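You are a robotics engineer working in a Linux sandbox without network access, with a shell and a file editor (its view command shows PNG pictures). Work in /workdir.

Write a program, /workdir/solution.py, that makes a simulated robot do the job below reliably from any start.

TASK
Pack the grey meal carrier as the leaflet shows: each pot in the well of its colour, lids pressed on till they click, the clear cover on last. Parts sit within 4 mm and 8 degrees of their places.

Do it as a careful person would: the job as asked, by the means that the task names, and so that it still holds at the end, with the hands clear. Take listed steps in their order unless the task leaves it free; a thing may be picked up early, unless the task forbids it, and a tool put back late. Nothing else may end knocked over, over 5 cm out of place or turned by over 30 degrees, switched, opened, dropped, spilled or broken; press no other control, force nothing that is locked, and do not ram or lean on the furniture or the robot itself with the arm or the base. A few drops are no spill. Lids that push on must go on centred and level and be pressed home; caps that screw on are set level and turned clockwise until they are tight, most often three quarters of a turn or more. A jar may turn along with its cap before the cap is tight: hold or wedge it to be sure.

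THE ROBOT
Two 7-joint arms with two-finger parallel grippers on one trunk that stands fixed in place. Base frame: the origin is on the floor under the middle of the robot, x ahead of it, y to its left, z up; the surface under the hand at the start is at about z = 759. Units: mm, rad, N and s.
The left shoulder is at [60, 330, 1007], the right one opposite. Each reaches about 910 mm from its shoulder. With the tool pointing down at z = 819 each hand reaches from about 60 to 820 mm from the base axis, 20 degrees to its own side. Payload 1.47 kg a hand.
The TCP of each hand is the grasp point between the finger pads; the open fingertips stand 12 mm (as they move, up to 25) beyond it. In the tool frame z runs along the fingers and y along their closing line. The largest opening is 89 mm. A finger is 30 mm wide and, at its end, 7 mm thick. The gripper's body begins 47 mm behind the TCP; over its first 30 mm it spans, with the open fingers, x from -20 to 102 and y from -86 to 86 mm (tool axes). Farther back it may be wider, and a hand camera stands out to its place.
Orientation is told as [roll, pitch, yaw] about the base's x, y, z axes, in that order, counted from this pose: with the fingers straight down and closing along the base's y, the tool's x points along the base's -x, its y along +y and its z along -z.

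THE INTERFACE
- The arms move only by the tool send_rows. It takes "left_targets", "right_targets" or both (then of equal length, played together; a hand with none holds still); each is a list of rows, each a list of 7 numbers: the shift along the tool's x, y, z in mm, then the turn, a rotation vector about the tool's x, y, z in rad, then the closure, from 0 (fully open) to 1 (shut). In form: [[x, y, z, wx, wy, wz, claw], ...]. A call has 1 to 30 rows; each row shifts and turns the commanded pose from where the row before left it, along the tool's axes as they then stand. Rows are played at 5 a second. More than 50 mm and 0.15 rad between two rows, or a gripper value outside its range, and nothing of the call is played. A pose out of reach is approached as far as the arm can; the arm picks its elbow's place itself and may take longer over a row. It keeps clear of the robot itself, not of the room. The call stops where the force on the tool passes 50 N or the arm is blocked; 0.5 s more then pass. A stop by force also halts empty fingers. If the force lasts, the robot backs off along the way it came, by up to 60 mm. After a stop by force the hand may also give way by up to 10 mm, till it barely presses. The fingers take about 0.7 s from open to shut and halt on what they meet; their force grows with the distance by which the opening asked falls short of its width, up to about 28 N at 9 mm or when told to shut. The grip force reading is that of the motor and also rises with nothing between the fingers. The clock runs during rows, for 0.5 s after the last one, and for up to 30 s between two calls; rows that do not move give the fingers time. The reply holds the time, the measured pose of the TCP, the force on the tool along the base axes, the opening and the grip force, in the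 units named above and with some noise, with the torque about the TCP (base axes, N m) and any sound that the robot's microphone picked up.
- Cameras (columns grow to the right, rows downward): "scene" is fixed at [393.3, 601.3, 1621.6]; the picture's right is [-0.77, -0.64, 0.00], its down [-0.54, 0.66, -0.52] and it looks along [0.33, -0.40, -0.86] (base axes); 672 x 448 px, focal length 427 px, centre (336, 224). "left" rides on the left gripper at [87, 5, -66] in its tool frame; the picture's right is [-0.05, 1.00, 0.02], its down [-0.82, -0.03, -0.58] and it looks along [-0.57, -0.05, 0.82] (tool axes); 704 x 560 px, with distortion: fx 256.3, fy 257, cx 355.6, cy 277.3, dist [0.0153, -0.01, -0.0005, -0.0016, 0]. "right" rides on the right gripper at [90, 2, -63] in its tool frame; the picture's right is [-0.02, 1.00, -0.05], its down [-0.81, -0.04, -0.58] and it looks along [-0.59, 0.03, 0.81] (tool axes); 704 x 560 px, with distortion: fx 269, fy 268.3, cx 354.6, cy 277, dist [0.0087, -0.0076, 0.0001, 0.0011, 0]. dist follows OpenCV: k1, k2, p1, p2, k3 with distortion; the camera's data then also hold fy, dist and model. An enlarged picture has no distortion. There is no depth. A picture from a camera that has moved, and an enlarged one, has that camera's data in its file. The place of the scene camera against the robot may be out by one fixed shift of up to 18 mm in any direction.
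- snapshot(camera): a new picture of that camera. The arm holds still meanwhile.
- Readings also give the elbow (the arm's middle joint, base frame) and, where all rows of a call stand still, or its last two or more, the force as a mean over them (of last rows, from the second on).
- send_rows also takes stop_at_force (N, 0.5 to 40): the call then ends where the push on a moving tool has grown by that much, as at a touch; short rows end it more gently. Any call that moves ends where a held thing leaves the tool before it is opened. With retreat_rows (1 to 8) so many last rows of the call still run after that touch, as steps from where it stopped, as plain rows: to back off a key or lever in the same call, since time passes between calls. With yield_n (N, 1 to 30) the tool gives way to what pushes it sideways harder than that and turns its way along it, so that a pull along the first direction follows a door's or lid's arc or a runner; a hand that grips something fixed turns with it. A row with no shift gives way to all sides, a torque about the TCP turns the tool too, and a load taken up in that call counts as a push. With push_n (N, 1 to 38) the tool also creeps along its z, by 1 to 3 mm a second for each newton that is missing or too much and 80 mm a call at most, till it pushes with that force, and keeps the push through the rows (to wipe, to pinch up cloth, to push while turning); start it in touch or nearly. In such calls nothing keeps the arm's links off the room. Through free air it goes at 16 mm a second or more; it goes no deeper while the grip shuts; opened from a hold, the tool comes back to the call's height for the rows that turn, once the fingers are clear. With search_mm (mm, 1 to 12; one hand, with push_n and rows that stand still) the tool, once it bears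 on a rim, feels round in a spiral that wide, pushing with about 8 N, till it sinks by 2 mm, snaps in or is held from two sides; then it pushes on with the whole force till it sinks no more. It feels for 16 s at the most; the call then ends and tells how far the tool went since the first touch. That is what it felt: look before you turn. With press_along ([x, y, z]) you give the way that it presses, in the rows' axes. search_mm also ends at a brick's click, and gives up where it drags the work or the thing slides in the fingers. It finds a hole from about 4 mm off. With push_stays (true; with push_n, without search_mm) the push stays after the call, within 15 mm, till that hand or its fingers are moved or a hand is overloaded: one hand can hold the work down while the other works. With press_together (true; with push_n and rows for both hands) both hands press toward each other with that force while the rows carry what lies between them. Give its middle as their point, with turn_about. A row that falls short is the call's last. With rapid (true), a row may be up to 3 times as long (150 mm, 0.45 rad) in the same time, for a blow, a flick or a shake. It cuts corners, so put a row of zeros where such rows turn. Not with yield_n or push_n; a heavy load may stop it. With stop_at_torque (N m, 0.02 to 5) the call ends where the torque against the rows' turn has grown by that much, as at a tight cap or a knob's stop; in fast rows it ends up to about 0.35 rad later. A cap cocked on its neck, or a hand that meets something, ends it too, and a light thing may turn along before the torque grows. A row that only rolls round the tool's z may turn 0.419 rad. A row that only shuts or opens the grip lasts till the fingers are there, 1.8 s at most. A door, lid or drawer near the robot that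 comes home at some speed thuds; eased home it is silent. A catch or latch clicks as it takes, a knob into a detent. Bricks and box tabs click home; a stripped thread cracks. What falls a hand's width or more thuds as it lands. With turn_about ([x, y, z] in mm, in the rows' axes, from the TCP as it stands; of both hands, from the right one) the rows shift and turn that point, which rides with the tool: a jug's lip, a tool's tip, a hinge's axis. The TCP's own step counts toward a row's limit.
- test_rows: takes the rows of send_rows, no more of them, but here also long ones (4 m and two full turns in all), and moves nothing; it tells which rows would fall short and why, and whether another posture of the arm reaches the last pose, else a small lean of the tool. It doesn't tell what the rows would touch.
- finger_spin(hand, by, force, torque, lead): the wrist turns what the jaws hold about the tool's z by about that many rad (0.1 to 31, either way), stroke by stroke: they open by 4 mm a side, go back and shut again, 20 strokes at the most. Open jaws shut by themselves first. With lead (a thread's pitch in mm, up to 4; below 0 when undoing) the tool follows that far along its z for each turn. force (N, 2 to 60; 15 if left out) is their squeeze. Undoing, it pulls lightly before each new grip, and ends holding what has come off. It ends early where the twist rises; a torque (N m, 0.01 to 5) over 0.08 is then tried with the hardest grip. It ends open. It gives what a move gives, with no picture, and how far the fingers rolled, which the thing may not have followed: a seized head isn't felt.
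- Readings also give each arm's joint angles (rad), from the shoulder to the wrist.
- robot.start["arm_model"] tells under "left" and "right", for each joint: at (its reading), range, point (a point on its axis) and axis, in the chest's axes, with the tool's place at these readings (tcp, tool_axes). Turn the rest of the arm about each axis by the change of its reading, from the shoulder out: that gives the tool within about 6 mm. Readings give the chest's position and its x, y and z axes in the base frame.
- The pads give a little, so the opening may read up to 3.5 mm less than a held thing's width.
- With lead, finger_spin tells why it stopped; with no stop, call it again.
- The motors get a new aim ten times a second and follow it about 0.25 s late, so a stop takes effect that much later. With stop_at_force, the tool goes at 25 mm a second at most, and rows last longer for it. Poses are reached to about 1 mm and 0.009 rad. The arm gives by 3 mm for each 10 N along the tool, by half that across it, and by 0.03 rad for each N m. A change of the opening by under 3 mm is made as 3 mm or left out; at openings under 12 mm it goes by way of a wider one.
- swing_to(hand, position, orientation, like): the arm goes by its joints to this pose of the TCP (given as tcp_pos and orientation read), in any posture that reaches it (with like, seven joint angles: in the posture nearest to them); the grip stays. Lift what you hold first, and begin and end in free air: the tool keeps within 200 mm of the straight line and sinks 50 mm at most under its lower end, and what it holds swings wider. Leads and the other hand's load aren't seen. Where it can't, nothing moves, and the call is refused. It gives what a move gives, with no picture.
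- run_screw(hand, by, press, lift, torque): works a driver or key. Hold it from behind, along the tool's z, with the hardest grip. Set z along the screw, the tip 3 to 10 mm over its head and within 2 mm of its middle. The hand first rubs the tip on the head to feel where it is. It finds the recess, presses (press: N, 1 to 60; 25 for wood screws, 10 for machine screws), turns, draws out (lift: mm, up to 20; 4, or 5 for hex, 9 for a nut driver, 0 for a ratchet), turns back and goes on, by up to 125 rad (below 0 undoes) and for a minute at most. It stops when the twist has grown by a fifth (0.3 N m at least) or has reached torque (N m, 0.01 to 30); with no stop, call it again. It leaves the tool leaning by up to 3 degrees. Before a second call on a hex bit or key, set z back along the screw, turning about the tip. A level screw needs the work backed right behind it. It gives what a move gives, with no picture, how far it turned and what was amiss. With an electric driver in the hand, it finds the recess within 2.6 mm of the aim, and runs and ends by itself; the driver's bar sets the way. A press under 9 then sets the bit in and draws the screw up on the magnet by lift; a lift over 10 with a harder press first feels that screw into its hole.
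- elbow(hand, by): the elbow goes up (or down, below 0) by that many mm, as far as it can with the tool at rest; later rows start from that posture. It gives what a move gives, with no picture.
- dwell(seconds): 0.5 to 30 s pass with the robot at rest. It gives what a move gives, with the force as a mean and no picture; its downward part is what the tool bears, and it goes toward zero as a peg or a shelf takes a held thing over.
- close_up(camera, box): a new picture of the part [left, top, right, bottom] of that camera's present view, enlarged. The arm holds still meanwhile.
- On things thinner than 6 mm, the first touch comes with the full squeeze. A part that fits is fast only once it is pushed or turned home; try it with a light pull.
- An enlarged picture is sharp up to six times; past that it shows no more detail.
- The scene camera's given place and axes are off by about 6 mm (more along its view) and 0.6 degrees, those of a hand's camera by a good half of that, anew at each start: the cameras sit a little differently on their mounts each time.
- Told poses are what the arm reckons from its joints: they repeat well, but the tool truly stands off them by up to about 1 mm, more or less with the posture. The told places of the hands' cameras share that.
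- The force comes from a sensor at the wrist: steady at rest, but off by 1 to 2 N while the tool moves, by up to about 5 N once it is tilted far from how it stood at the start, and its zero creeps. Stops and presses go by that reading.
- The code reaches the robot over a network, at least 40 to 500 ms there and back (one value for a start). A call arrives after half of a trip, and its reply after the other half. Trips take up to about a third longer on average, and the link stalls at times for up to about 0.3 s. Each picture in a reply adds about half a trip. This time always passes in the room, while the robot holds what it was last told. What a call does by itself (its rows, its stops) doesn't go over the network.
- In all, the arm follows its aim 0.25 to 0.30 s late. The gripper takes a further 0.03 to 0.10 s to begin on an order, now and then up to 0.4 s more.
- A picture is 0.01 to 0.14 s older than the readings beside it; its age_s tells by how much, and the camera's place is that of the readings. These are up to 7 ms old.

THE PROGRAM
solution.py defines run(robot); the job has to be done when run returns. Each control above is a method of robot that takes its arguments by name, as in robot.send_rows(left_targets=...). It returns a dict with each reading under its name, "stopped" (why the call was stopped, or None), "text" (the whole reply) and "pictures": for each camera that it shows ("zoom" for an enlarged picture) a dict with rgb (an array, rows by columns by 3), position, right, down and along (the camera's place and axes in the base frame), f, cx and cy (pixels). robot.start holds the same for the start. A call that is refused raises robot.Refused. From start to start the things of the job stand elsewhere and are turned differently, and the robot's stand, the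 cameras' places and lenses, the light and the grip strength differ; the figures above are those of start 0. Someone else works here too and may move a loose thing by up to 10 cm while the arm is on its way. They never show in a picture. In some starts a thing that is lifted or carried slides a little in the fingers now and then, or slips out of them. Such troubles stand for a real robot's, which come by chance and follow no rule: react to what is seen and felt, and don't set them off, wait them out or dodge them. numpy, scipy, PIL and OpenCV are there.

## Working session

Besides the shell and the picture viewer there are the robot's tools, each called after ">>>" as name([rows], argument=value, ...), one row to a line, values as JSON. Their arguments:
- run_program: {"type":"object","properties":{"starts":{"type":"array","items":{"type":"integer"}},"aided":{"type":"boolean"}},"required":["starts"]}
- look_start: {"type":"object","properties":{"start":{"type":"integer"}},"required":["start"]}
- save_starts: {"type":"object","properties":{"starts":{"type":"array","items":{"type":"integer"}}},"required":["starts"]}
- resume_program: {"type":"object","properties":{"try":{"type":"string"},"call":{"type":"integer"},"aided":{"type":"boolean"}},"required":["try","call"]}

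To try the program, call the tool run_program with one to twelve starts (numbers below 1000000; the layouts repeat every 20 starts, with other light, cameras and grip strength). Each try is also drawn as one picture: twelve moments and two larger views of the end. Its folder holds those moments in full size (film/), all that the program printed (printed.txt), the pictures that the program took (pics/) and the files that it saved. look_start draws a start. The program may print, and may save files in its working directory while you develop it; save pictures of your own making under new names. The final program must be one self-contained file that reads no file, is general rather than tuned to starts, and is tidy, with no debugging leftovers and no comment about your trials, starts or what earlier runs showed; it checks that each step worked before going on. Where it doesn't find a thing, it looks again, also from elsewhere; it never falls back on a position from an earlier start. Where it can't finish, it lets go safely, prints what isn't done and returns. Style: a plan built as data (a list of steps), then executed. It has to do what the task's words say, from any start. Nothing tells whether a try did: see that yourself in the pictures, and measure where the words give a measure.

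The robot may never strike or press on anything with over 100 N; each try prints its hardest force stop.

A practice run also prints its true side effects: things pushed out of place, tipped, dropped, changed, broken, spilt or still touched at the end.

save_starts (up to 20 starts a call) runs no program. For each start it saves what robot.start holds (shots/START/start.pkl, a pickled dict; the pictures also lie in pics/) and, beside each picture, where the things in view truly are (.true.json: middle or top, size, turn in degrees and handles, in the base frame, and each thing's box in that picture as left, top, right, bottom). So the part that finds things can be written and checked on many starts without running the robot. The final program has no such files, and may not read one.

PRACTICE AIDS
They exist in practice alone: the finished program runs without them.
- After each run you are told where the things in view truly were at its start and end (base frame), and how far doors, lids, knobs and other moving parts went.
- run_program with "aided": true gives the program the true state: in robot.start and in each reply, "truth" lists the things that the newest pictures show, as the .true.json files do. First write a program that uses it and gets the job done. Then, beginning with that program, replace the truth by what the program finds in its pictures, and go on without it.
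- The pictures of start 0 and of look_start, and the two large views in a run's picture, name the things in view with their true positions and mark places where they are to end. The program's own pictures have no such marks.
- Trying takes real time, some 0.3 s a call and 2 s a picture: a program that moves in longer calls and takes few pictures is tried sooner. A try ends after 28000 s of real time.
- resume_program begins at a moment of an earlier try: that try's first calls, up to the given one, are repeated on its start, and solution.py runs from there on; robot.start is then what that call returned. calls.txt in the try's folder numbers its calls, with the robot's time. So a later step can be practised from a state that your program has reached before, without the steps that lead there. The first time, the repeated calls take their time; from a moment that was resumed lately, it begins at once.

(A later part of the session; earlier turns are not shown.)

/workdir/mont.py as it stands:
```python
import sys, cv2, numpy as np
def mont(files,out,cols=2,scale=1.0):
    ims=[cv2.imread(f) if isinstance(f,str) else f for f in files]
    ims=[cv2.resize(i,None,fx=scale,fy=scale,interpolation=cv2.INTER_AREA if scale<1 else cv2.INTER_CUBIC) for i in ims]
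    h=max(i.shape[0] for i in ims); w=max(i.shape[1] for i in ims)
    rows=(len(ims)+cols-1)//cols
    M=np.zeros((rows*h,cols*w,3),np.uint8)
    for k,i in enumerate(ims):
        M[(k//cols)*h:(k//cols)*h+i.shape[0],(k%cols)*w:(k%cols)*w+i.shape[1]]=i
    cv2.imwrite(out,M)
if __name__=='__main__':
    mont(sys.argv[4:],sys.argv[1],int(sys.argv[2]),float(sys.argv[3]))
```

```bash
cd /workdir && cat src/c_*.py
```

```text
# ---------------------------------------------------------------- pictures

class Picture:
    """One picture of a hand's camera. `mount` is the camera's pose in the tool frame."""

    def __init__(self, data, told_mount, mount, opening):
        self.rgb = np.asarray(data["rgb"], np.float32)
        self.tool = self.told_pose(data) @ inverse(told_mount)
        self.mount, self.opening = mount, opening
        self.focal = np.array([data["f"], data.get("fy", data["f"])])
        self.centre = np.array([data["cx"], data["cy"]]) - 0.5
        self.lens = data.get("dist", [0.0] * 5)
        self.free = self.beside_hand()
        white = self.cast()
        balanced = cv2.GaussianBlur(self.rgb, (0, 0), 0.7) * (white.mean() / white).astype(np.float32)
        self.hue, self.saturation, self.value = cv2.split(cv2.cvtColor(balanced, cv2.COLOR_RGB2HSV))
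        self.colours = {}

    @staticmethod
    def told_pose(data):
        axes = np.column_stack([data["right"], data["down"], data["along"]])
        return frame(Rotation.from_matrix(axes).as_matrix(), data["position"])

    def cast(self):
        """The colour that grey has in this picture: most of what a hand looks down on is steel or grey plastic."""
        colours = self.rgb[::4, ::4][self.free[::4, ::4] > 4] + 1
        shares = colours / colours.mean(axis=1, keepdims=True)
        grey = np.ones(3)
        for width in (0.2, 0.12, 0.08):
            weights = np.exp(-0.5 * np.sum((shares - grey) ** 2, axis=1) / width ** 2) * colours.mean(axis=1)
            grey = weights @ shares / weights.sum()
        return grey

    @property
    def camera(self):
        return self.tool @ self.mount

    def pixels(self, seen):
        """Pixels of points that are given in the camera's frame."""
        x, y = (seen[..., axis] / np.maximum(seen[..., 2], 1.0) for axis in (0, 1))
        k1, k2, p1, p2, k3 = self.lens
        square = np.minimum(x * x + y * y, 4.0)
        radial = 1 + square * (k1 + square * (k2 + square * k3))
        near_x, near_y = np.clip(x, -2, 2), np.clip(y, -2, 2)
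        bent = np.stack([x * radial + 2 * p1 * near_x * near_y + p2 * (square + 2 * near_x ** 2),
                         y * radial + 2 * p2 * near_x * near_y + p1 * (square + 2 * near_y ** 2)], axis=-1)
        return np.clip(bent * self.focal + self.centre, -9000, 9000)

    def project(self, points):
        return self.pixels(apply(inverse(self.camera), points))

    @staticmethod
    def sample(image, pixels):
        grid = pixels.astype(np.float32).reshape(len(pixels), -1, 2)
        values = cv2.remap(image, grid, None, cv2.INTER_LINEAR, borderMode=cv2.BORDER_CONSTANT)
        return values.reshape(pixels.shape[:-1] + image.shape[2:])

    def beside_hand(self):
        """For each pixel, how many pixels it lies from the hand and from the picture's border."""
        free = np.zeros(self.rgb.shape[:2], np.uint8)
        free[1:-1, 1:-1] = 1
        for low, high in hand_boxes(self.opening)[:SEEN_BOXES]:
            corners = self.pixels(apply(inverse(self.mount), low + CORNERS * (high - low)))
            cv2.fillConvexPoly(free, cv2.convexHull(np.round(corners).astype(np.int32)), 0)
        return cv2.distanceTransform(free, cv2.DIST_L2, 3)

    def colour(self, kind):
        """How well each pixel matches the kind's colour, from 0 to 1."""
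        if kind not in self.colours:
            if kind.hue is None:
                bright = np.percentile(self.value[::4, ::4], 97)
                match = np.clip((0.3 - self.saturation) / 0.12, 0, 1) * np.clip(4 * self.value / bright - 2.2, 0, 1)
            else:
                off = np.abs(wrap(self.hue - kind.hue, 360)) / kind.spread
                match = np.clip(1.7 - off, 0, 1) * np.clip((self.saturation - 0.12) / 0.18, 0, 1)
            self.colours[kind] = (match * (self.value > 15)).astype(np.float32)
        return self.colours[kind]

    def hidden(self, points, things):
        """Which of the points lie behind one of the things or right beside it."""
        rays = self.camera[:3, 3] - points
        lengths = np.linalg.norm(rays, axis=1, keepdims=True)
        marks = np.minimum(np.arange(3.0, 200.0, 5.0), lengths) / lengths
        probes = points[:, None] + rays[:, None] * marks[..., None]
        behind = np.zeros(len(points), bool)
        for thing in things:
            if thing.distance(probes[::6, ::4]).min() < 40:
                gaps = thing.distance(probes)
                behind |= (gaps.min(axis=1) < 1.5) | (gaps[:, 0] < 4.0) & thing.packed
        return behind


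# ---------------------------------------------------------------- fitting shapes to edges

@dataclass
class Sight:
    """A shape in a picture. `place` gives its pose in the camera's frame and its scale for a fit's parameters."""
    picture: Picture
    kind: Kind
    place: object
    others: tuple = ()

    def match(self, values, reach):
        """Look for the picture's edges up to `reach` pixels to either side of the shape's."""
        picture, (pose, scale) = self.picture, self.place(values)
        edges = self.kind.shape.edges(inverse(pose)[:3, 3], scale)
        pixels, ahead, outside = (picture.pixels(apply(pose, edges.points + step))
                                  for step in (0, 0.3 * edges.along, 0.3 * edges.outward))
        normals = (ahead - pixels)[:, ::-1] * [1, -1]
        lengths = np.linalg.norm(normals, axis=1) + 1e-9
        normals /= lengths[:, None]
        unforeshortened = 0.3 * picture.focal[0] / np.maximum(apply(pose, edges.points)[:, 2], 1.0)
        normals *= np.sign(np.sum(normals * (outside - pixels), axis=1, keepdims=True))
        usable = np.ones(len(pixels), bool)
        if self.kind is not FINGERS:
            usable = picture.sample(picture.free, pixels) > 3 + reach / 2
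            usable &= ~picture.hidden(apply(picture.camera @ pose, edges.points), self.others)
        self.points, self.normals, self.scale = edges.points[usable], normals[usable], scale
        self.targets, self.weights = pixels[usable], np.zeros(usable.sum())
        self.shares = np.minimum(lengths / unforeshortened, 1)[usable] ** 2
        if not usable.any():
            return
        offsets = np.arange(-reach - 1.5, reach + 1.6, 0.5)
        probes = self.targets[:, None] + offsets[:, None] * self.normals[:, None]
        sideways = self.normals[:, None, ::-1] * [1, -1]
        profile = sum(picture.sample(picture.rgb, probes + side * sideways) for side in (-1, 0, 1)) / 3
        steps = profile[:, 4:] - profile[:, :-4]
        strength = np.linalg.norm(steps, axis=2)
        probes, offsets = probes[:, 2:-2], offsets[2:-2]
        appeal = np.sqrt(strength) * np.exp(-0.35 * (offsets / reach) ** 2)
        coloured = 1.0
        if self.kind.hue is not None:
            inside, beyond = (picture.sample(picture.colour(self.kind), probes + by * self.normals[:, None])
                              for by in (-1.5, 2.5))
            coloured = np.clip(0.15 + inside - 0.6 * beyond, 0.05, 1)
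        appeal *= np.where(edges.dark[usable, None], steps.sum(axis=2) > 0, coloured)
        peaks = (strength[:, 1:-1] >= strength[:, :-2]) & (strength[:, 1:-1] > strength[:, 2:])
        appeal = appeal[:, 1:-1] * peaks
        best, rows = appeal.argmax(axis=1) + 1, np.arange(len(appeal))
        before, peak, after = (strength[rows, best + step] for step in (-1, 0, 1))
        fine = np.clip(0.5 * (before - after) / np.minimum(before - 2 * peak + after, -1e-6), -0.5, 0.5)
        self.targets = self.targets + (offsets[best] + 0.5 * fine)[:, None] * self.normals
        self.weights = np.clip((peak - 5) / 20, 0, 1) * (appeal.max(axis=1) > 0)

    def misses(self, values):
        pose, scale = self.place(values)
        pixels = self.picture.pixels(apply(pose, self.points * (scale / self.scale)))
        return np.sum((pixels - self.targets) * self.normals, axis=1)


FINGERS = Kind("fingers", Fingers())


@dataclass
class Fit:
    values: np.ndarray
    doubt: np.ndarray
    agreeing: float
    seen: float


def fit(sights, spreads, reaches):
    """Parameters, each with a prior spread about zero, that lay the shapes' edges on the pictures' edges."""
    spreads = np.asarray(spreads, float)
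    units = np.zeros(len(spreads))

    def misses(at):
        return np.concatenate([sight.misses(at * spreads) for sight in sights])

    for reach in reaches:
        for sight in sights:
            sight.match(units * spreads, reach)
        weights, shares = (np.concatenate(parts) for parts in zip(*((sight.weights, sight.shares) for sight in sights)))
        now = misses(units)
        slopes = np.column_stack([(misses(units + 1e-3 * step) - now) / 1e-3 for step in np.eye(len(units))])
        change = np.zeros(len(units))
        for width in np.geomspace(reach, max(0.6, reach / 5), 6):
            weighted = slopes.T * (0.5 * weights * shares / (1 + ((now + slopes @ change) / width) ** 2) ** 2)
            normal = weighted @ slopes + np.eye(len(units))
            change = -np.linalg.solve(normal, weighted @ now + units)
        units = units + change
    agreeing = np.minimum(2 * weights, 1) * (np.abs(misses(units)) < 1.2)
    return Fit(units * spreads, np.sqrt(np.diag(np.linalg.inv(normal))) * spreads,
               agreeing @ shares / max(shares.sum(), 1), shares.sum())


def refine(thing, pictures, spreads, reaches, others=(), pivot=None):
    """The thing where the pictures show it; it may shift and turn in the pivot's frame, by default its top."""
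    pivot = thing.pose @ frame(None, thing.size * UP) if pivot is None else pivot
    local = inverse(pivot) @ thing.pose

    def sight(picture):
        view = inverse(picture.camera) @ pivot
        return Sight(picture, thing.kind, lambda values: (view @ nudge(values) @ local, thing.scale), others)

    result = fit([sight(picture) for picture in pictures], np.maximum(spreads, 1e-5), reaches)
    return thing.at(pivot @ nudge(result.values) @ local), result


def calibrate(pictures, carrier, spreads):
    """The true mount of the camera that took the pictures, and the carrier's pose and scale, fitted together."""
    told = pictures[0].mount

    def placed(values):
        return carrier.pose @ nudge([*values[6:9], 0, 0, values[9]]), carrier.scale * (1 + values[10])

    def sights(index, picture):
        def carrier_seen(values):
            pose, scale = placed(values)
            tool = picture.tool @ nudge(values[11 + 6 * index:17 + 6 * index])
            return inverse(tool @ told @ nudge(values[:6])) @ pose, scale

        return [Sight(picture, CARRIER, carrier_seen),
                Sight(picture, FINGERS, lambda values: (inverse(told @ nudge(values[:6])), 1.0))]

    result = fit([sight for pair in enumerate(pictures) for sight in sights(*pair)],
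                 [3.0] * 3 + [0.006] * 3 + list(spreads) + ([0.4] * 3 + [0.001] * 3) * len(pictures),
                 (14, 10, 7, 5, 3, 2, 2))
    return told @ nudge(result.values[:6]), Thing(CARRIER, *placed(result.values)), result


# ---------------------------------------------------------------- searching the worktop

class TopView:
    """Pictures laid over each other as seen from above at one height."""
    CELL = 2.0

    def __init__(self, pictures, height, area, others=(), kind=None):
        (left, right), (low, high) = area
        self.origin = np.array([left, low, height])
        x, y = np.meshgrid(np.arange(left, right, self.CELL / 2), np.arange(low, high, self.CELL / 2))
        points = np.stack([x, y, np.full_like(x, height)], axis=-1)
        total = 0
        for picture in pictures:
            pixels = picture.project(points)
            image = cv2.GaussianBlur(picture.sample(picture.rgb, pixels), (0, 0), 0.8)
            dx, dy = cv2.Sobel(image, cv2.CV_32F, 1, 0) / 8, cv2.Sobel(image, cv2.CV_32F, 0, 1) / 8
            energy = (dx * dx + dy * dy).sum(axis=2) + 3.0 ** 2
            layers = [(dx * dx - dy * dy).sum(axis=2) / energy, (2 * dx * dy).sum(axis=2) / energy,
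                      np.zeros_like(energy), np.ones_like(energy)]
            if kind is not None:
                layers[2] = cv2.dilate(picture.sample(picture.colour(kind), pixels), np.ones((3, 3), np.uint8))
            free = (picture.free > 4).astype(np.float32)
            for other in others:
                cv2.fillConvexPoly(free, self.shadow(picture, other, height), 0)
            total = total + np.stack(layers, axis=-1) * picture.sample(free, pixels)[..., None]
        total = cv2.GaussianBlur(total, (0, 0), 1.0)[::2, ::2]
        self.directions, self.colour, self.seen = total[..., :2].copy(), total[..., 2].copy(), total[..., 3].copy()

    @staticmethod
    def shadow(picture, thing, height):
        """The outline, in the picture, of what stands of the thing at about this height and above."""
        top = apply(thing.pose, thing.kind.shape.outline(thing.scale).points)
        if top[:, 2].max() < height - 4:
            return np.zeros((1, 2), np.int32)
        low = np.c_[top[:, :2], np.minimum(top[:, 2], max(height, thing.position[2]))]
        return cv2.convexHull(np.round(picture.project(np.vstack([top, low]))).astype(np.int32))

    def scores(self, outline, yaw, coloured):
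        """For each cell, how well the outline fits there at this yaw."""
        rotation = turned([0, 0, yaw])
        cells = (outline.points @ rotation.T)[:, :2] / self.CELL
        x, y = (outline.outward @ rotation.T)[:, :2].T
        half = int(np.abs(cells).max()) + 2

        def stamp(values, shrink=1.0):
            kernel = np.zeros((2 * half + 1, 2 * half + 1), np.float32)
            np.add.at(kernel, tuple(np.round(cells * shrink + half).astype(int).T[::-1]), values / len(x))
            return kernel

        def spread(layer, kernel):
            return cv2.filter2D(layer, -1, kernel, borderType=cv2.BORDER_CONSTANT)

        seen = spread(self.seen, stamp(np.ones(len(x)))) + 0.25
        score = (spread(self.directions[..., 0], stamp(x * x - y * y))
                 + spread(self.directions[..., 1], stamp(2 * x * y))) / seen
        if coloured:
            inside = sum(stamp(np.ones(len(x)), shrink) for shrink in coloured) / len(coloured)
            score = score * spread(self.colour, inside) / (spread(self.seen, inside) + 0.1)
        return score

    def best(self, outline, yaws, count, coloured=()):
        """The best separate places of the outline as (score, position of its middle, yaw)."""
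        maps = np.array([self.scores(outline, yaw, coloured) for yaw in yaws])
        top, which, found = maps.max(axis=0), maps.argmax(axis=0), []
        for _ in range(count):
            row, column = np.unravel_index(top.argmax(), top.shape)
            found.append((top[row, column], self.origin + self.CELL * np.array([column, row, 0]),
                          yaws[which[row, column]]))
            cv2.circle(top, (int(column), int(row)), int(25 / self.CELL), -1.0, -1)
        return found


def candidates(kind, scale, floor, pictures, area, others=(), count=1):
    """The likeliest places of a thing of this kind that stands on the floor, as (score, thing)."""
    shape = kind.shape
    outline = shape.outline(scale)
    view = TopView(pictures, floor + shape.size[2] * scale, area, others, None if kind is CARRIER else kind)
    step = min(6.0 / np.abs(outline.points[:, :2]).max(), 0.17)
    yaws = [0.0] if shape.is_round else np.arange(0, (2 if kind is CARRIER else 1) * math.pi, step)
    coloured = () if kind is CARRIER else (0.95,) if kind in POTS else (0.3, 0.7)
    return [(score, Thing(kind, upright([*middle[:2], floor], yaw), scale))
            for score, middle, yaw in view.best(outline, yaws, count, coloured)]
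```

```bash
cd /workdir && cat src/d_*.py src/e_*.py src/f_*.py
```

```text
# ---------------------------------------------------------------- the hands

GIVE, SPLAY = 0.7, 0.18  # mm for each newton that an outstretched arm gives upward and outward


class Slipped(Trouble):
    """A held thing has left the fingers."""


class Hand:
    """One arm with its gripper and camera. `hold` is the pose of its load in the tool frame."""

    def __init__(self, robot, name):
        start = robot.start
        self.robot, self.name = robot, name
        self.arm = Arm(start["arm_model"][name], frame(np.array(start["chest axes"]).T, start["chest position"]))
        self.read(start)
        self.aim, self.asked = self.tool, WIDEST
        self.mount = self.told_mount = inverse(self.tool) @ Picture.told_pose(start["pictures"][name])
        self.load = self.hold = None
        self.ready = self.clicked = False

    def read(self, reply):
        rotation = Rotation.from_euler("xyz", reply[self.name + "_orientation"]).as_matrix() @ TOOL_AT_ZERO
        self.tool = frame(rotation, reply[self.name + "_tcp_pos"])
        self.width, self.squeeze = reply[self.name + "_width"], reply[self.name + "_grip_force"]
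        self.force = np.array(reply[self.name + "_ft_force"])

    def look(self):
        data = self.robot.snapshot(camera=self.name)["pictures"][self.name]
        return Picture(data, self.told_mount, self.mount, self.width)

    def swing(self, goal):
        """Go by the joints into the elbow-up posture in which all the work is done."""
        orientation = Rotation.from_matrix(goal[:3, :3] @ TOOL_AT_ZERO).as_euler("xyz")
        self.read(self.robot.swing_to(hand=self.name, position=goal[:3, 3].tolist(), orientation=orientation.tolist(),
                                      like=self.arm.posture(goal).tolist()))
        self.aim, self.ready = self.tool, True

    def send(self, poses, **options):
        """Lead the tool through the poses and return the reply."""
        rows, closure = [], float(np.clip(1 - self.asked / WIDEST, 0, 1))
        for pose in poses:
            step, self.aim = inverse(self.aim) @ pose, pose
            rows.append([*step[:3, 3].tolist(), *rotvec_of(step[:3, :3]).tolist(), closure])
        reply = self.robot.send_rows(**{self.name + "_targets": rows}, **options)
        self.read(reply)
        self.clicked |= any(word in reply["text"] for word in ("snap", "click"))
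        off = inverse(self.aim) @ self.tool
        trust = 1.0 if reply["stopped"] or np.linalg.norm(off[:3, 3]) > 2.0 else 0.3
        self.aim = self.aim @ nudge(trust * np.r_[off[:3, 3], rotvec_of(off[:3, :3])])
        if self.load is not None:
            self.load.pose = self.tool @ self.hold
            if self.squeeze < 2.5:
                lost, self.load = self.load, None
                raise Slipped(f"the {lost.kind.name} slipped from the fingers")
        return reply

    def spin(self, tool):
        """How far the tool's heading is turned from the way that the arm reaches out."""
        return wrap(heading_of(tool) - self.arm.bearing(tool[:3, 3]))

    def path(self, goal, stride):
        """Poses on the straight way to the goal; the tool turns about the vertical, so that a load stays upright."""
        start, bearing = self.aim, self.arm.bearing
        turn = self.spin(goal) + bearing(goal[:3, 3]) - self.spin(start) - bearing(start[:3, 3])
        lean = rotvec_of(start[:3, :3].T @ turned(-turn * UP) @ goal[:3, :3])
        shift = goal[:3, 3] - start[:3, 3]
        count = math.ceil(max(np.linalg.norm(shift) / stride, (abs(turn) + np.linalg.norm(lean)) / 0.12, 1))
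        return [frame(turned(share * turn * UP) @ start[:3, :3] @ turned(share * lean), start[:3, 3] + share * shift)
                for share in np.linspace(0, 1, min(count, 30) + 1)[1:]]

    def move(self, goal, stride=35.0):
        """Go straight through free air."""
        reply = self.send(self.path(goal, stride))
        if reply["stopped"] or np.linalg.norm(self.tool[:3, 3] - goal[:3, 3]) > 8:
            raise Trouble(f"the {self.name} hand did not get through ({reply['stopped'] or 'out of reach'})")

    def lower(self, goal, force, stride=1.6):
        """Go straight to the goal, slowly; tell whether the tool touched something on the way."""
        return bool(self.send(self.path(goal, stride), stop_at_force=force)["stopped"])

    def press(self, force, **options):
        """Push straight down with this force, and ease off again."""
        bearing, unloaded = self.arm.bearing(self.aim[:3, 3]), self.force[2]
        splay = SPLAY * force * np.array([math.cos(bearing), math.sin(bearing), 0])
        self.send([shifted(self.aim, -splay * min(row / 3, 1)) for row in range(1, 11)], push_n=force,
                  press_along=(-self.aim[2, :3]).tolist(), **options)
        log('   pressed', force, self.tool[:3, 3], self.force, self.width, self.clicked)  #DEV
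        for share in (1, 0, 0):
            if self.force[2] > unloaded + 2 or share:
                eased = shifted(self.aim, share * splay + GIVE * max(self.force[2] - unloaded, 0) * UP)
                self.send(self.path(eased, 6.0))
                log('   eased', self.tool[:3, 3], self.force, self.width)  #DEV
        self.aim = self.tool

    def set_jaws(self, opening):
        self.asked = opening
        self.send([self.aim])

    def let_go(self, opening):
        self.load = None
        self.set_jaws(opening)


# ---------------------------------------------------------------- choosing grips

TILTS = np.radians([0, 5, 10, 15, 20, 25, 30, 35, 40, 45, 50, 55, 60])
PLAY = 12.0
HEADROOM = 14.0


def hand_points(width):
    """Points all over the hand in the tool frame."""
    clouds = []
    for low, high in hand_boxes(width):
        marks = [np.linspace(a, b, 2 + int((b - a) / (8 if high[2] > -20 else 16))) for a, b in zip(low, high)]
        clouds.append(np.stack(np.meshgrid(*marks), axis=-1).reshape(-1, 3))
    return np.vstack(clouds)


def corners_of(thing):
    return (CORNERS - [0.5, 0.5, 0]) * thing.size


def stances(thing):
    """The turns about its own axis that leave the thing looking the same."""
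    count = 24 if thing.kind.shape.is_round else 2
    return [upright((0, 0, 0), 2 * math.pi * index / count) for index in range(count)]


def pinch(thing, turn, width, tilt, depth):
    """The tool's pose in the thing's frame for a grip that reaches `depth` below its top, or None."""
    under_top = min(5.0, depth / 3)
    aside = 7.0 * min(tilt / 0.25, 1.0) if depth < 12 else 0.0
    behind_tip = min((depth - under_top - (15 - aside) * math.sin(tilt)) / math.cos(tilt), 20.0)
    if behind_tip < (1.0 if depth < 12 else 6.0):
        return None
    contact = tool_pose((0, 0, thing.size[2] - under_top), turn, tilt)
    return contact @ frame(None, (aside, 0, behind_tip - fingertip(width)))


def above(tool, height, thing=None, hold=None):
    """The tool's pose straight over this one at which the hand and its load just clear the height."""
    boxes = hand_boxes(0.0)
    points = (boxes[:, :1] + CORNERS * (boxes[:, 1:] - boxes[:, :1])).reshape(-1, 3)
    if thing is not None:
        points = np.vstack([points, apply(hold, corners_of(thing))])
    return shifted(tool, (height - apply(tool, points)[:, 2].min()) * UP)


def clearance(points, things):
    """How near the points come to the things, of those points that don't pass over them."""
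    gaps = [thing.distance(points[points[:, 2] < thing.position[2] + thing.size[2] + 2.5]) for thing in things]
    return np.concatenate([[99.0], *gaps]).min()


@dataclass
class Carry:
    """How one hand takes a thing from where it stands to a goal."""
    hand: Hand
    width: float
    grip: np.ndarray      # the tool's pose in the thing's frame
    start: np.ndarray     # the stance in which the thing is taken
    finish: np.ndarray    # the stance in which it is set down
    goal: np.ndarray
    cost: float


def best_carry(hands, thing, goal, depth, others, ceiling, limit=math.inf, rough=False):
    """The easiest carry of the thing to the goal, or None if none costs less than the limit.

    A rough carry, which needs no exact turn at its goal, may take a box by its corners."""
    best, shape = None, thing.kind.shape
    ways = [(0.0, *way) for way in shape.sides(thing.scale)]
    ways += [(45.0, *way) for way in shape.diagonals(thing.scale) if rough]

    def best_stance(hand, pose, grip, cloud):
        near = [other for other in others if other.distance(pose[:3, 3] + thing.size * UP) < 170]
        options = []
        for stance in stances(thing):
            tool = pose @ stance @ grip
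            spin = abs(hand.spin(tool))
            spare = min(hand.arm.spare_reach(at) for at in (tool, above(tool, ceiling, thing, inverse(grip))))
            if spin < 2.0 and spare > 8:
                options.append((4 * spin ** 2 + max(30 - spare, 0) ** 2 / 40, tool, stance))
        choice = math.inf, None
        for cost, tool, stance in sorted(options, key=lambda option: option[0]):
            if cost < choice[0]:
                room = clearance(apply(tool, cloud), near)
                if room > 2.0:
                    choice = min(choice, (cost + max(14 - room, 0) ** 2 / 4, stance), key=lambda pair: pair[0])
        return choice

    for tilt in TILTS:
        for risk, turn, width in ways:
            grip = pinch(thing, turn, width, tilt, depth)
            if grip is None:
                continue
            cloud = hand_points(width + PLAY)
            for hand in hands:
                cost = risk + math.degrees(tilt) ** 2 / 40 + (0 if rough else 3 * max(math.degrees(tilt) - 25, 0))
                if cost < limit:
                    extra, finish = best_stance(hand, goal, grip, cloud)
                    cost += extra
                if cost < limit:
                    extra, start = best_stance(hand, thing.pose, grip, cloud)
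                    cost += extra
                if cost < limit:
                    best, limit = Carry(hand, width, grip, start, finish, goal, cost), cost
    return best


RELAY_COST = 22.0


def grip_depth(thing, goal_depth=math.inf):
    """How far the fingers may reach down from the thing's top when it is sunk by `goal_depth` at its goal."""
    if thing.kind is COVER:
        return Cover.HANDLE.size[2] * thing.scale - 3
    if thing.kind is LID:
        return thing.size[2] - 1.5
    return min(thing.size[2] - goal_depth - 4, 32.0)


def free_spots(thing, others, worktop, floor):
    """Free places on the worktop for the thing, those first that suit both arms."""
    x, y = np.meshgrid(np.arange(480.0, 800.0, 15.0), np.arange(-250.0, 500.0, 15.0))
    points = np.c_[x.ravel(), y.ravel(), np.full(x.size, floor + 5)]
    points = points[[cv2.pointPolygonTest(worktop, tuple(point[:2]), False) > 0 for point in points]]
    room = np.min([other.distance(points) for other in others], axis=0) - np.hypot(*thing.size[:2]) / 2
    cost = np.maximum(30 - room, 0) ** 2 / 10 + np.linalg.norm(points[:, :2] - [540, 40], axis=1) / 10
    spots = []
    for index in np.argsort(cost):
        if room[index] > -4 and all(np.linalg.norm(points[index] - spot) > 35 for spot in spots):
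            spots.append(points[index])
    return [np.array([*spot[:2], floor]) for spot in spots[:8]]


def best_route(hands, thing, goal, sunk, others, worktop, floor, ceiling):
    """The carries that bring the thing to its goal: one, or two by way of a free spot on the worktop."""
    direct = best_carry(hands, thing, goal, grip_depth(thing, sunk), others, ceiling)
    route, limit = ([direct], direct.cost) if direct else ([], math.inf)
    if thing.kind is COVER or limit < RELAY_COST + 5:
        return route
    turns = [0.0] if thing.kind.shape.is_round else np.radians([0, 45, 90, 135])
    for rank, spot in enumerate(free_spots(thing, others, worktop, floor)):
        for turn in turns:
            stage, fixed = upright(spot, yaw_of(goal) + turn), RELAY_COST + 2 * rank
            second = best_carry(hands, thing.at(stage), goal, grip_depth(thing, sunk), others, ceiling, limit - fixed)
            first = second and best_carry(hands, thing, stage, grip_depth(thing, 0), others, ceiling,
                                          limit - fixed - second.cost, rough=True)
            if first:
                route, limit = [first, second], fixed + first.cost + second.cost
    return route
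```

```bash
cd /workdir && cat src/g_*.py | head -420
```

```text
# ---------------------------------------------------------------- the job

NOMINAL_TOP = 759.0
WHOLE_TOP = ((440, 1020), (-420, 700))
OVERVIEWS = {"left": ((570, 400, 0), (560, 140, -15)), "right": ((590, -200, 0), (620, -20, 20))}
CARRIER_VIEWS = {"left": ((-50, 20, 130, -10, 30), (-30, -30, 150, -100, 10), (-30, 50, 150, 80, 10)),
                 "right": ((-70, -80, 150, 40, 35),)}
PARKED = {"left": (430, 430, 0), "right": (430, -430, 0)}
LOOSE = (COLD_PACK, COVER, OATCAKES, *POTS, JUICE, LID, LID, LID, LID)
STANDING = (3.0, 3.0, 0.3, 0, 0, 0.1)
LEDGE = 28.0
LID_SKIRT = 6.0


def view_pose(x, y, heading, height=1000.0, tilt=35.0):
    return tool_pose((x, y, height), math.radians(heading), math.radians(tilt))


def around(position, radius):
    return tuple((middle - radius, middle + radius) for middle in position[:2])


@dataclass
class Place:
    """Where a thing belongs: `offset` from the foot of its host, and how deep it is sunk there."""
    host: Thing
    offset: tuple
    sunk: float = 0.0

    @property
    def pose(self):
        return self.host.pose @ frame(None, self.offset)


class Packer:
    def __init__(self, robot):
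        self.hands = [Hand(robot, name) for name in HANDS]
        self.things, self.wells = [], {}
        self.carrier = self.worktop = self.busy = None

    # ------------------------------------------------------------ getting about

    @property
    def floor(self):
        return self.carrier.position[2]

    @property
    def ceiling(self):
        """The height over which nothing is in the way."""
        if self.carrier is None:
            return NOMINAL_TOP + 120
        held = [hand.load for hand in self.hands]
        return HEADROOM + max([self.floor + COVER.shape.size[2] * self.carrier.scale] +
                              [thing.position[2] + thing.size[2] for thing in self.things if thing not in held])

    def besides(self, *things):
        return [other for other in self.things if other not in things]

    def rise(self, hand):
        clear = above(hand.aim, self.ceiling, hand.load, hand.hold)
        if clear[2, 3] > hand.aim[2, 3] + 3:
            hand.move(clear, 25.0)

    def park(self, hand):
        self.travel(hand, view_pose(*PARKED[hand.name], tilt=20.0))
        self.busy = None

    def travel(self, hand, goal):
        """Go over everything to the goal, or to the free air straight above it."""
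        if self.busy not in (None, hand):
            self.park(self.busy)
        self.busy = hand
        if not hand.ready:
            return hand.swing(goal)
        self.rise(hand)
        if hand.load is None:
            hand.asked = WIDEST
        hand.move(max(goal, above(goal, self.ceiling, hand.load, hand.hold), key=lambda pose: pose[2, 3]))

    def look_from(self, hand, pose):
        self.travel(hand, pose)
        return hand.look()

    def overview(self, hand):
        return [self.look_from(hand, view_pose(*view)) for view in OVERVIEWS[hand.name]]

    # ------------------------------------------------------------ finding things

    def survey(self):
        """Find the carrier, calibrate both cameras on it, and find all the loose things."""
        left, right = self.hands
        self.park(right)
        pictures = self.overview(left)
        self.carrier = self.find_carrier(left, pictures)
        self.things = [self.carrier]
        self.carrier = self.things[0] = self.calibrate(left, pictures, (3, 3, 3, 0.02, 0.02))
        self.wells = self.read_wells(pictures)
        more = self.overview(right)[::-1]
        self.calibrate(right, more, (0.7, 0.7, 0.7, 0.002, 1e-5))
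        for kind in LOOSE:
            found = self.search(kind, pictures + more, WHOLE_TOP, self.things) or self.hunt(kind, self.things)
            self.things.append(found)
        self.worktop = cv2.convexHull(np.float32([thing.position[:2] for thing in self.things]))

    def find_carrier(self, hand, pictures):
        for retry in (None, (600, 270, -10), (600, 30, -20)):
            if retry:
                pictures.append(self.look_from(hand, view_pose(*retry)))
            guesses = [candidates(CARRIER, scale, NOMINAL_TOP, pictures[-1:], around(pictures[-1].camera[:3, 3], 280))[0]
                       for scale in (0.9, 0.94, 0.98, 1.02)]
            for _, guess in sorted(guesses, key=lambda guess: -guess[0])[:2]:
                _, carrier, result = calibrate(pictures, guess, (8, 8, 8, 0.05, 0.04))
                if result.agreeing > 0.75:
                    return carrier
        raise Trouble("the carrier was not found")

    def calibrate(self, hand, pictures, spreads):
        x, y, z = self.carrier.position
        views = [view_pose(x + dx, y + dy, heading, z + dz, tilt) for dx, dy, dz, heading, tilt in CARRIER_VIEWS[hand.name]]
        close = [self.look_from(hand, view) for view in views if hand.arm.spare_reach(view) > 5]
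        hand.mount, carrier, result = calibrate(pictures + close, self.carrier, spreads)
        log('calib', hand.name, len(close), result.agreeing, carrier.position, carrier.scale)  #DEV
        if result.agreeing < 0.7:
            raise Trouble(f"the {hand.name} camera could not be calibrated on the carrier")
        for picture in pictures:
            picture.mount = hand.mount
        return carrier

    def read_wells(self, pictures):
        """Which well belongs to which pot, by the colours of the rings."""
        scale, match = self.carrier.scale, np.zeros((len(POTS), len(WELLS)))
        for column, well in enumerate(WELLS):
            ring = circle((WELL_RADIUS + RING_RADIUS) / 2 * scale, self.carrier.size[2], np.array(well) * scale)
            for picture in pictures:
                pixels = picture.project(apply(self.carrier.pose, ring.points))
                match[:, column] += [picture.sample(picture.colour(kind), pixels).mean() for kind in POTS]
        log('wells', match)  #DEV
        return {POTS[row]: WELLS[column] for row, column in zip(*linear_sum_assignment(-match))}

    def search(self, kind, pictures, area, others):
        """A thing of this kind that stands in the area and is none of the others, or None."""
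        for score, guess in candidates(kind, self.carrier.scale, self.floor, pictures, area, others, 3):
            found, result = refine(guess, pictures, STANDING, (5, 3, 2), others)
            apart = all(other.distance(found.position + 4 * UP) > 0.3 * min(found.size[:2]) or other.packed
                        for other in others)
            log('search', kind.name, score, result.agreeing, result.seen, apart, found.position)  #DEV
            if score > 0.35 and result.agreeing > 0.55 and result.seen > 25 and apart:
                return found
        return None

    def hunt(self, kind, others, near=None):
        """Look for a thing from one place after another, beginning over where it was last seen."""
        views = [(hand, view_pose(x, y, heading)) for hand in self.hands for x, y, heading in OVERVIEWS[hand.name]]
        views += [(self.hands[1], view_pose(760, -140, 15, 960, 40)), (self.hands[1], view_pose(720, 20, 30, 960, 40))]
        if near is not None:
            views.sort(key=lambda view: np.linalg.norm(view[1][:2, 3] - near[:2]))
        pictures = []
        for hand, view in views:
            pictures.append(self.look_from(hand, view))
            found = self.search(kind, pictures[-1:], WHOLE_TOP, others)
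            if found:
                return found
        raise Trouble(f"the {kind.name} was not found")

    def put(self, thing, pose):
        """Note a thing's pose; what is packed goes along with the carrier."""
        change = pose @ inverse(thing.pose)
        for moved in [thing] + [other for other in self.things if other.packed and thing is self.carrier]:
            moved.pose = change @ moved.pose

    def review(self, picture, wanted):
        """Check on the loose things in the picture; tell whether all are still about where they were."""
        unchanged = True
        for thing in self.things:
            if thing.packed or thing is self.carrier or any(thing is hand.load for hand in self.hands):
                continue
            others = self.besides(thing)
            seen, result = refine(thing, [picture], STANDING, (8, 5, 3, 2), others)
            if thing is wanted or result.agreeing < 0.5 and result.seen > 40: log('review', thing.kind.name, result.agreeing, result.seen, seen.position - thing.position)  #DEV
            if result.seen < 40 and thing is not wanted:
                continue
            if result.agreeing < 0.5 or result.seen < 25:
                seen = self.search(thing.kind, [picture], around(thing.position, 200), others)
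                if seen is None and thing is wanted:
                    thing.pose = self.hunt(thing.kind, others, thing.position).pose
                    return False
            if seen is not None:
                turn = 0 if thing.kind.shape.is_round else wrap(yaw_of(seen.pose) - yaw_of(thing.pose))
                moved = np.linalg.norm(seen.position - thing.position) > 6 or abs(turn) > 0.15
                if moved or thing is wanted:
                    thing.pose = seen.pose
                unchanged &= not moved
        return unchanged

    def locate_carrier(self, picture):
        others = [thing for thing in self.besides(self.carrier) if thing.kind is not COVER]
        seen, result = refine(self.carrier, [picture], (2, 2, 0.5, 0, 0, 0.02), (8, 5, 3, 2, 2), others)
        log('carrier', result.agreeing, result.seen, result.values[:3], np.degrees(result.values[5]))  #DEV
        if result.agreeing < 0.55:
            raise Trouble("the carrier is not where it was")
        self.put(self.carrier, seen.pose)

    def measure_hold(self, hand, picture, spreads, notable=1.2):
        """See how the load sits in the fingers: along their heading, across and up, and the turns about those."""
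        thing = hand.load
        thing.pose = picture.tool @ hand.hold
        pivot = upright(picture.tool[:3, 3], heading_of(picture.tool))
        seen, result = refine(thing, [picture], spreads, (12, 8, 5, 3, 2, 2), pivot=pivot)
        log('hold', result.agreeing, result.seen, result.values[:3], np.degrees(result.values[3:]), result.doubt[[0, 2]])  #DEV
        if result.agreeing < 0.45:
            raise Trouble(f"the {thing.kind.name} does not sit in the fingers as it should")
        corners = corners_of(thing)
        if np.linalg.norm(apply(seen.pose, corners) - apply(thing.pose, corners), axis=1).max() > notable:
            log('   hold changed')  #DEV
            thing.pose, hand.hold = seen.pose, inverse(picture.tool) @ seen.pose

    # ------------------------------------------------------------ taking and carrying

    def take(self, thing, carry):
        """Take the thing up; tell False if the look before it shows that something has been moved."""
        hand = carry.hand
        if not self.review(self.look_from(hand, thing.pose @ carry.start @ carry.grip), thing):
            return False
        thing.pose = thing.pose @ carry.start
        grasp = thing.pose @ carry.grip
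        hand.asked = carry.width + PLAY
        hand.move(above(grasp, self.ceiling))
        if hand.lower(grasp, 7.0, 4.0) and hand.tool[2, 3] > grasp[2, 3] + 2:
            raise Trouble(f"the fingers met something on their way down to the {thing.kind.name}")
        hand.set_jaws(max(carry.width - (12 if thing.kind in (LID, COVER) else 9 if thing.kind in POTS else 6), 0))
        log('grip', carry.width, hand.width, hand.squeeze, hand.force)  #DEV
        if hand.squeeze < 4 or abs(hand.width - carry.width + 1.5) > 5:
            hand.set_jaws(carry.width + PLAY)
            raise Trouble(f"the fingers missed the {thing.kind.name}")
        hand.load, hand.hold = thing, inverse(hand.tool) @ thing.pose
        self.measure_hold(hand, hand.look(), (2.0, 1.0, 0.4, 0.003, 0.01, 0.02), 0.0)
        self.rise(hand)
        return True

    def set_down(self, hand, pose):
        """Stand the load on the worktop."""
        thing = hand.load
        picture = self.look_from(hand, pose @ inverse(hand.hold))
        self.measure_hold(hand, picture, (1.5, 0.3, 1.5, 0.003, 0.04, 0.005))
        self.review(picture, None)
        tool = pose @ inverse(hand.hold)
        hand.move(above(tool, self.ceiling, thing, hand.hold))
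        hand.lower(shifted(tool, 6 * UP), 5.0, 5.0) or hand.lower(shifted(tool, -4 * UP), 4.0, 1.2)
        log('down', hand.tool[2, 3] - tool[2, 3], hand.force)  #DEV
        if hand.tool[2, 3] > tool[2, 3] + 5:
            raise Trouble(f"something is in the way where the {thing.kind.name} was to stand")
        thing.pose = upright([*thing.position[:2], self.floor], yaw_of(thing.pose))
        self.release(hand)

    def release(self, hand):
        hand.let_go(min(hand.width + PLAY, WIDEST))
        self.rise(hand)

    def route(self, thing, place, others):
        return best_route(self.hands, thing, place.pose, place.sunk, others, self.worktop, self.floor, self.ceiling)

    def bring(self, thing, place):
        """Bring the thing over its place; return the hand and the stance in which the thing is to go in."""
        for _ in range(8):
            route = self.route(thing, place, self.besides(thing))
            log('route', thing.kind.name, [(c.hand.name, round(math.degrees(tilt_of(c.grip))), round(c.cost)) for c in route], [c.goal[:2, 3].round() for c in route])  #DEV
            if not route:
                raise Trouble(f"no hand can get at the {thing.kind.name}")
            carry = route[0]
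            if self.take(thing, carry):
                if len(route) == 1:
                    self.travel(carry.hand, place.pose @ carry.finish @ inverse(carry.hand.hold))
                    return carry.hand, carry.finish
                self.set_down(carry.hand, carry.goal @ carry.finish)
        raise Trouble(f"the {thing.kind.name} could not be taken up")

    def line_up(self, hand, place, stance):
        """The tool's pose that has the load in its place, from one picture of both."""
        picture = hand.look()
        self.measure_hold(hand, picture, (1.5, 0.3, 1.5, 0.003, 0.04, 0.003))
        self.locate_carrier(picture)
        return place.pose @ stance @ inverse(hand.hold)

    # ------------------------------------------------------------ the steps

    def seat(self, thing, place):
        """Put a thing into its well or pocket."""
        hand, stance = self.bring(thing, place)
        tool = self.line_up(hand, place, stance)
        hand.move(shifted(tool, (place.sunk + 10) * UP), 15.0)
        for attempt in range(4):
            tool = self.line_up(hand, place, stance)
            hand.move(shifted(tool, (place.sunk + 6) * UP))
            hand.lower(shifted(tool, -6 * UP), 5.0)
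            log('seat', hand.tool[:3, 3] - tool[:3, 3], hand.force)  #DEV
            if hand.tool[2, 3] < tool[2, 3] + 8:
                break
            hand.move(shifted(tool, (place.sunk + 10) * UP), 10.0)
        else:
            raise Trouble(f"the {thing.kind.name} did not go in")
        self.release(hand)
        thing.packed = True
        thing.pose = place.pose @ stance
        self.inspect(hand.look(), thing, place)

    def inspect(self, picture, thing, place):
        self.locate_carrier(picture)
        seen, result = refine(thing, [picture], (1.5, 1.5, 0.5 if thing.kind in POTS else 2, 0.01, 0.01, 0.03), (8, 5, 3, 2), self.besides(thing))
        log('inspect', result.agreeing, result.seen, apply(inverse(place.pose), seen.position), np.degrees(result.values[3:]))  #DEV
        thing.pose = upright(seen.position, yaw_of(seen.pose))

    def cap(self, lid, place):
        """Press a lid onto a pot."""
        hand, stance = self.bring(lid, place)
        tool = self.line_up(hand, place, stance)
        hand.move(shifted(tool, 14 * UP), 15.0)
        tool = self.line_up(hand, place, stance)
        hand.move(shifted(tool, 11 * UP))
        hand.clicked = False
        hand.lower(shifted(tool, -4 * UP), 5.0, 1.0)
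        log('touch', tool[:3, 3], hand.tool[:3, 3] - tool[:3, 3], hand.force)  #DEV
        if not hand.clicked:
            hand.press(20)
        self.release(hand)
        lid.packed = True
        self.inspect(hand.look(), lid, place)
        if not hand.clicked:
            tool = tool_pose(lid.position + lid.size * UP, heading_of(hand.aim), tilt_of(hand.aim))
            tool = tool @ frame(None, (0, 0, -fingertip(0)))
            hand.asked = 0.0
            hand.move(shifted(tool, 12 * UP), 15.0)
            hand.lower(shifted(tool, -8 * UP), 5.0)
            log('touch', tool[:3, 3], hand.tool[:3, 3] - tool[:3, 3], hand.force)  #DEV
            for force in (28, 38):
                if not hand.clicked:
                    hand.press(force)
            self.rise(hand)
            hand.set_jaws(WIDEST)
            self.inspect(hand.look(), lid, place)
        log('CLICK', hand.clicked)  #DEV

    def close(self, cover, place):
        """Set the cover on the carrier."""
        hand, stance = self.bring(cover, place)
        tool = self.line_up(hand, place, stance)
        hand.move(above(tool, self.ceiling, cover, hand.hold))
        hand.lower(shifted(tool, 14 * UP), 5.0, 3.0) or hand.lower(shifted(tool, -15 * UP), 6.0)
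        log('cover', hand.tool[:3, 3] - tool[:3, 3], hand.force)  #DEV
        self.release(hand)
        cover.packed = True
        self.inspect(hand.look(), cover, place)

    def plan(self):
        """The leaflet's steps as (what is to be done, skill, thing, place)."""
        carrier, scale = self.carrier, self.carrier.scale
        depth = carrier.size[2] - FLOOR * scale

        def of(*kinds):
            return sorted((thing for thing in self.things if thing.kind in kinds), key=lambda thing: thing.position[0])

        def hollow(middle):
            return Place(carrier, (middle[0] * scale, middle[1] * scale, FLOOR * scale), depth)

        def pocket(kind):
            return f"{kind.name} into the carrier", self.seat, of(kind)[0], hollow(POCKETS[kind.name][0])

        return [pocket(COLD_PACK),
                *[(f"{pot.kind.name} into its well", self.seat, pot, hollow(self.wells[pot.kind])) for pot in of(*POTS)],
                *[(f"lid onto the {pot.kind.name}", self.cap, lid, Place(pot, (0, 0, pot.size[2] - LID_SKIRT * scale)))
                  for lid, pot in zip(of(LID), of(*POTS))],
                pocket(JUICE), pocket(OATCAKES),
                ("cover onto the carrier", self.close, of(COVER)[0], Place(carrier, (0, 0, LEDGE * scale)))]

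    def recover(self, thing, trouble):
        """Get the hand free and empty, ready for another try."""
        hand = self.busy
        self.rise(hand)
        if hand.load is not None:
            spot = free_spots(thing, self.besides(thing), self.worktop, self.floor)[0]
            self.set_down(hand, upright(spot, yaw_of(thing.pose)))
        elif isinstance(trouble, Slipped):
            thing.pose = upright([*thing.position[:2], self.floor], yaw_of(thing.pose))
            self.look_from(hand, shifted(hand.aim, 30 * UP))  #DEV


def run(robot):
    packer = Packer(robot)
    packer.survey()
    for title, skill, thing, place in packer.plan():
        log('=====', title)  #DEV
        for attempt in range(5):
            try:
                skill(thing, place)
                break
            except Trouble as trouble:
                log('TROUBLE', trouble)  #DEV
                packer.recover(thing, trouble)
        else:
            print("not done:", title)
            break
    packer.park(packer.busy)
```

```bash
cd /workdir && cat src/g_*.py | tail -n +421; cat src/z_dev.py; cat ed.py dv.py v.py
```

```text
import pickle, time
def log(*a):
    def f(x):
        if isinstance(x, (float, np.floating)): return '%.2f' % x
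        if isinstance(x, np.ndarray): return '[' + ' '.join('%.1f' % v for v in x.ravel()) + ']'
        return str(x)
    LOG.write(' '.join(f(x) for x in a) + '\n'); LOG.flush()
KNOWN = ('clock', 'left_', 'right_', 'chest', 'left joints', 'right joints')
class Spy:
    def __init__(self, robot): self.robot = robot; self.start = robot.start; self.Refused = robot.Refused; self.n = 0
    def __getattr__(self, name):
        def call(**k):
            r = getattr(self.robot, name)(**k); self.n += 1
            extra = [l for l in r['text'].split('\n') if not l.startswith(KNOWN)] if name != 'snapshot' else []
            extra = [l.replace('the force on the tool changed by as much as was asked; the commanded pose now lies on the row\'s line, as far along as the tool got', 'touch') for l in extra]
            if extra: log('   #%d' % self.n, name, r.get('clock'), extra)
            if name == 'snapshot':
                LOG.write('#%d ' % self.n)
                p = PACKER[0]; h = p.hands[HANDS.index(k['camera'])]
                SHOTS.append(dict(n=self.n, hand=h.name, told=h.told_mount, mount=h.mount, width=h.width, hold=h.hold if h.load is not None else None,
                                  things=[(t.kind.name, t.pose.copy(), t.scale, t.packed, t is h.load) for t in p.things], truth=r.get('truth')))
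                pickle.dump(SHOTS, open('shots.pkl', 'wb'))
            return r
        return call
_run, _init, PACKER, SHOTS = run, Packer.__init__, [], []
def init(self, robot): _init(self, robot); PACKER.append(self)
Packer.__init__ = init
def run(robot):
    global LOG
    LOG = open('log.txt', 'w'); t0 = time.time()
    try: _run(Spy(robot))
    except Exception:
        import traceback; log(traceback.format_exc()); print('EXC', traceback.format_exc().strip().split('\n')[-1])
    log('real', time.time() - t0, 'cpu', time.process_time())
def sub(f,*pairs):
    s=open('/workdir/src/'+f).read()
    for a,b in zip(pairs[::2],pairs[1::2]):
        assert a in s,a
        s=s.replace(a,b)
    open('/workdir/src/'+f,'w').write(s)
def between(f,a,b,new):
    s=open('/workdir/src/'+f).read(); i=s.index(a); j=s.index(b,i) if b else len(s)
    open('/workdir/src/'+f,'w').write(s[:i]+new+s[j:])
import pickle, glob, json, sys, time, types
exec(''.join(open(f).read() for f in sorted(glob.glob('/workdir/src/[a-h]_*.py'))))
from mont import mont
from dev0 import load
np.set_printoptions(suppress=True,linewidth=200,precision=2)
def log(*a): print(*a)
KINDS={k.name:k for k in (CARRIER,*LOOSE)}
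def shots(run): return {s['n']:s for s in pickle.load(open(f'/workdir/runs/{run}/shots.pkl','rb'))}
def shot(run,n,S=None):
    S=S or shots(run); s=S[n]
    files=[f for f in sorted(glob.glob(f'/workdir/runs/{run}/pics/*.png')) if '/000_' not in f]
    p=Picture(load(files[sorted(S).index(n)][:-4]),s['told'],s['mount'],s['width'])
    T=[Thing(KINDS[a],b,c,d) for a,b,c,d,e in s['things']]
    held=[t for t,x in zip(T,s['things']) if x[4]]
    if held: held[0].pose=p.tool@s['hold']
    return p,T,(held[0] if held else None)
def draw(p,things=(),k=1):
    im=cv2.resize(np.clip(p.rgb,0,255).astype(np.uint8)[:,:,::-1],None,fx=k,fy=k,interpolation=cv2.INTER_CUBIC)
    for t in things:
        e=t.kind.shape.edges(apply(inverse(t.pose),p.camera[:3,3]),t.scale); P=apply(t.pose,e.points)
        ok=(p.sample(p.free,p.project(P))>2)&~p.hidden(P,[o for o in things if o is not t and o.kind is not COVER])
        for q in p.project(P[ok]): cv2.circle(im,tuple(np.round((q+.5)*k-.5).astype(int)),1 if k>1.4 else 0,(255,0,255),-1)
    return im
def crop(im,c,w,h):
    M=np.float32([[1,0,w/2-c[0]],[0,1,h/2-c[1]]]); return cv2.warpAffine(im,M,(w,h))
if __name__=='__main__':
    run=sys.argv[1]; k=float(sys.argv[2]); w,h=map(int,sys.argv[3].split('x')); ims=[]
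    for n in sys.argv[4:]:
        p,T,held=shot(run,int(n)); ims.append(crop(draw(p,T,k),np.array([352,280])*k,w,h))
    mont(ims,'tmp/a.png',min(len(ims),max(1,1600//w)),1)
from dv import *
k=float(sys.argv[1]); w,h=map(int,sys.argv[2].split('x')); cy=int(sys.argv[3]); ims=[]
for a in sys.argv[4:]:
    run,n=a.split(':'); r,s=run.split('_'); p,T,held=shot(f'{int(r):03d}_start{s}',int(n)); ims.append(crop(draw(p,T,k),np.array([352,cy])*k,w,h))
mont(ims,'tmp/a.png',min(len(ims),max(1,1600//w)),1)
```

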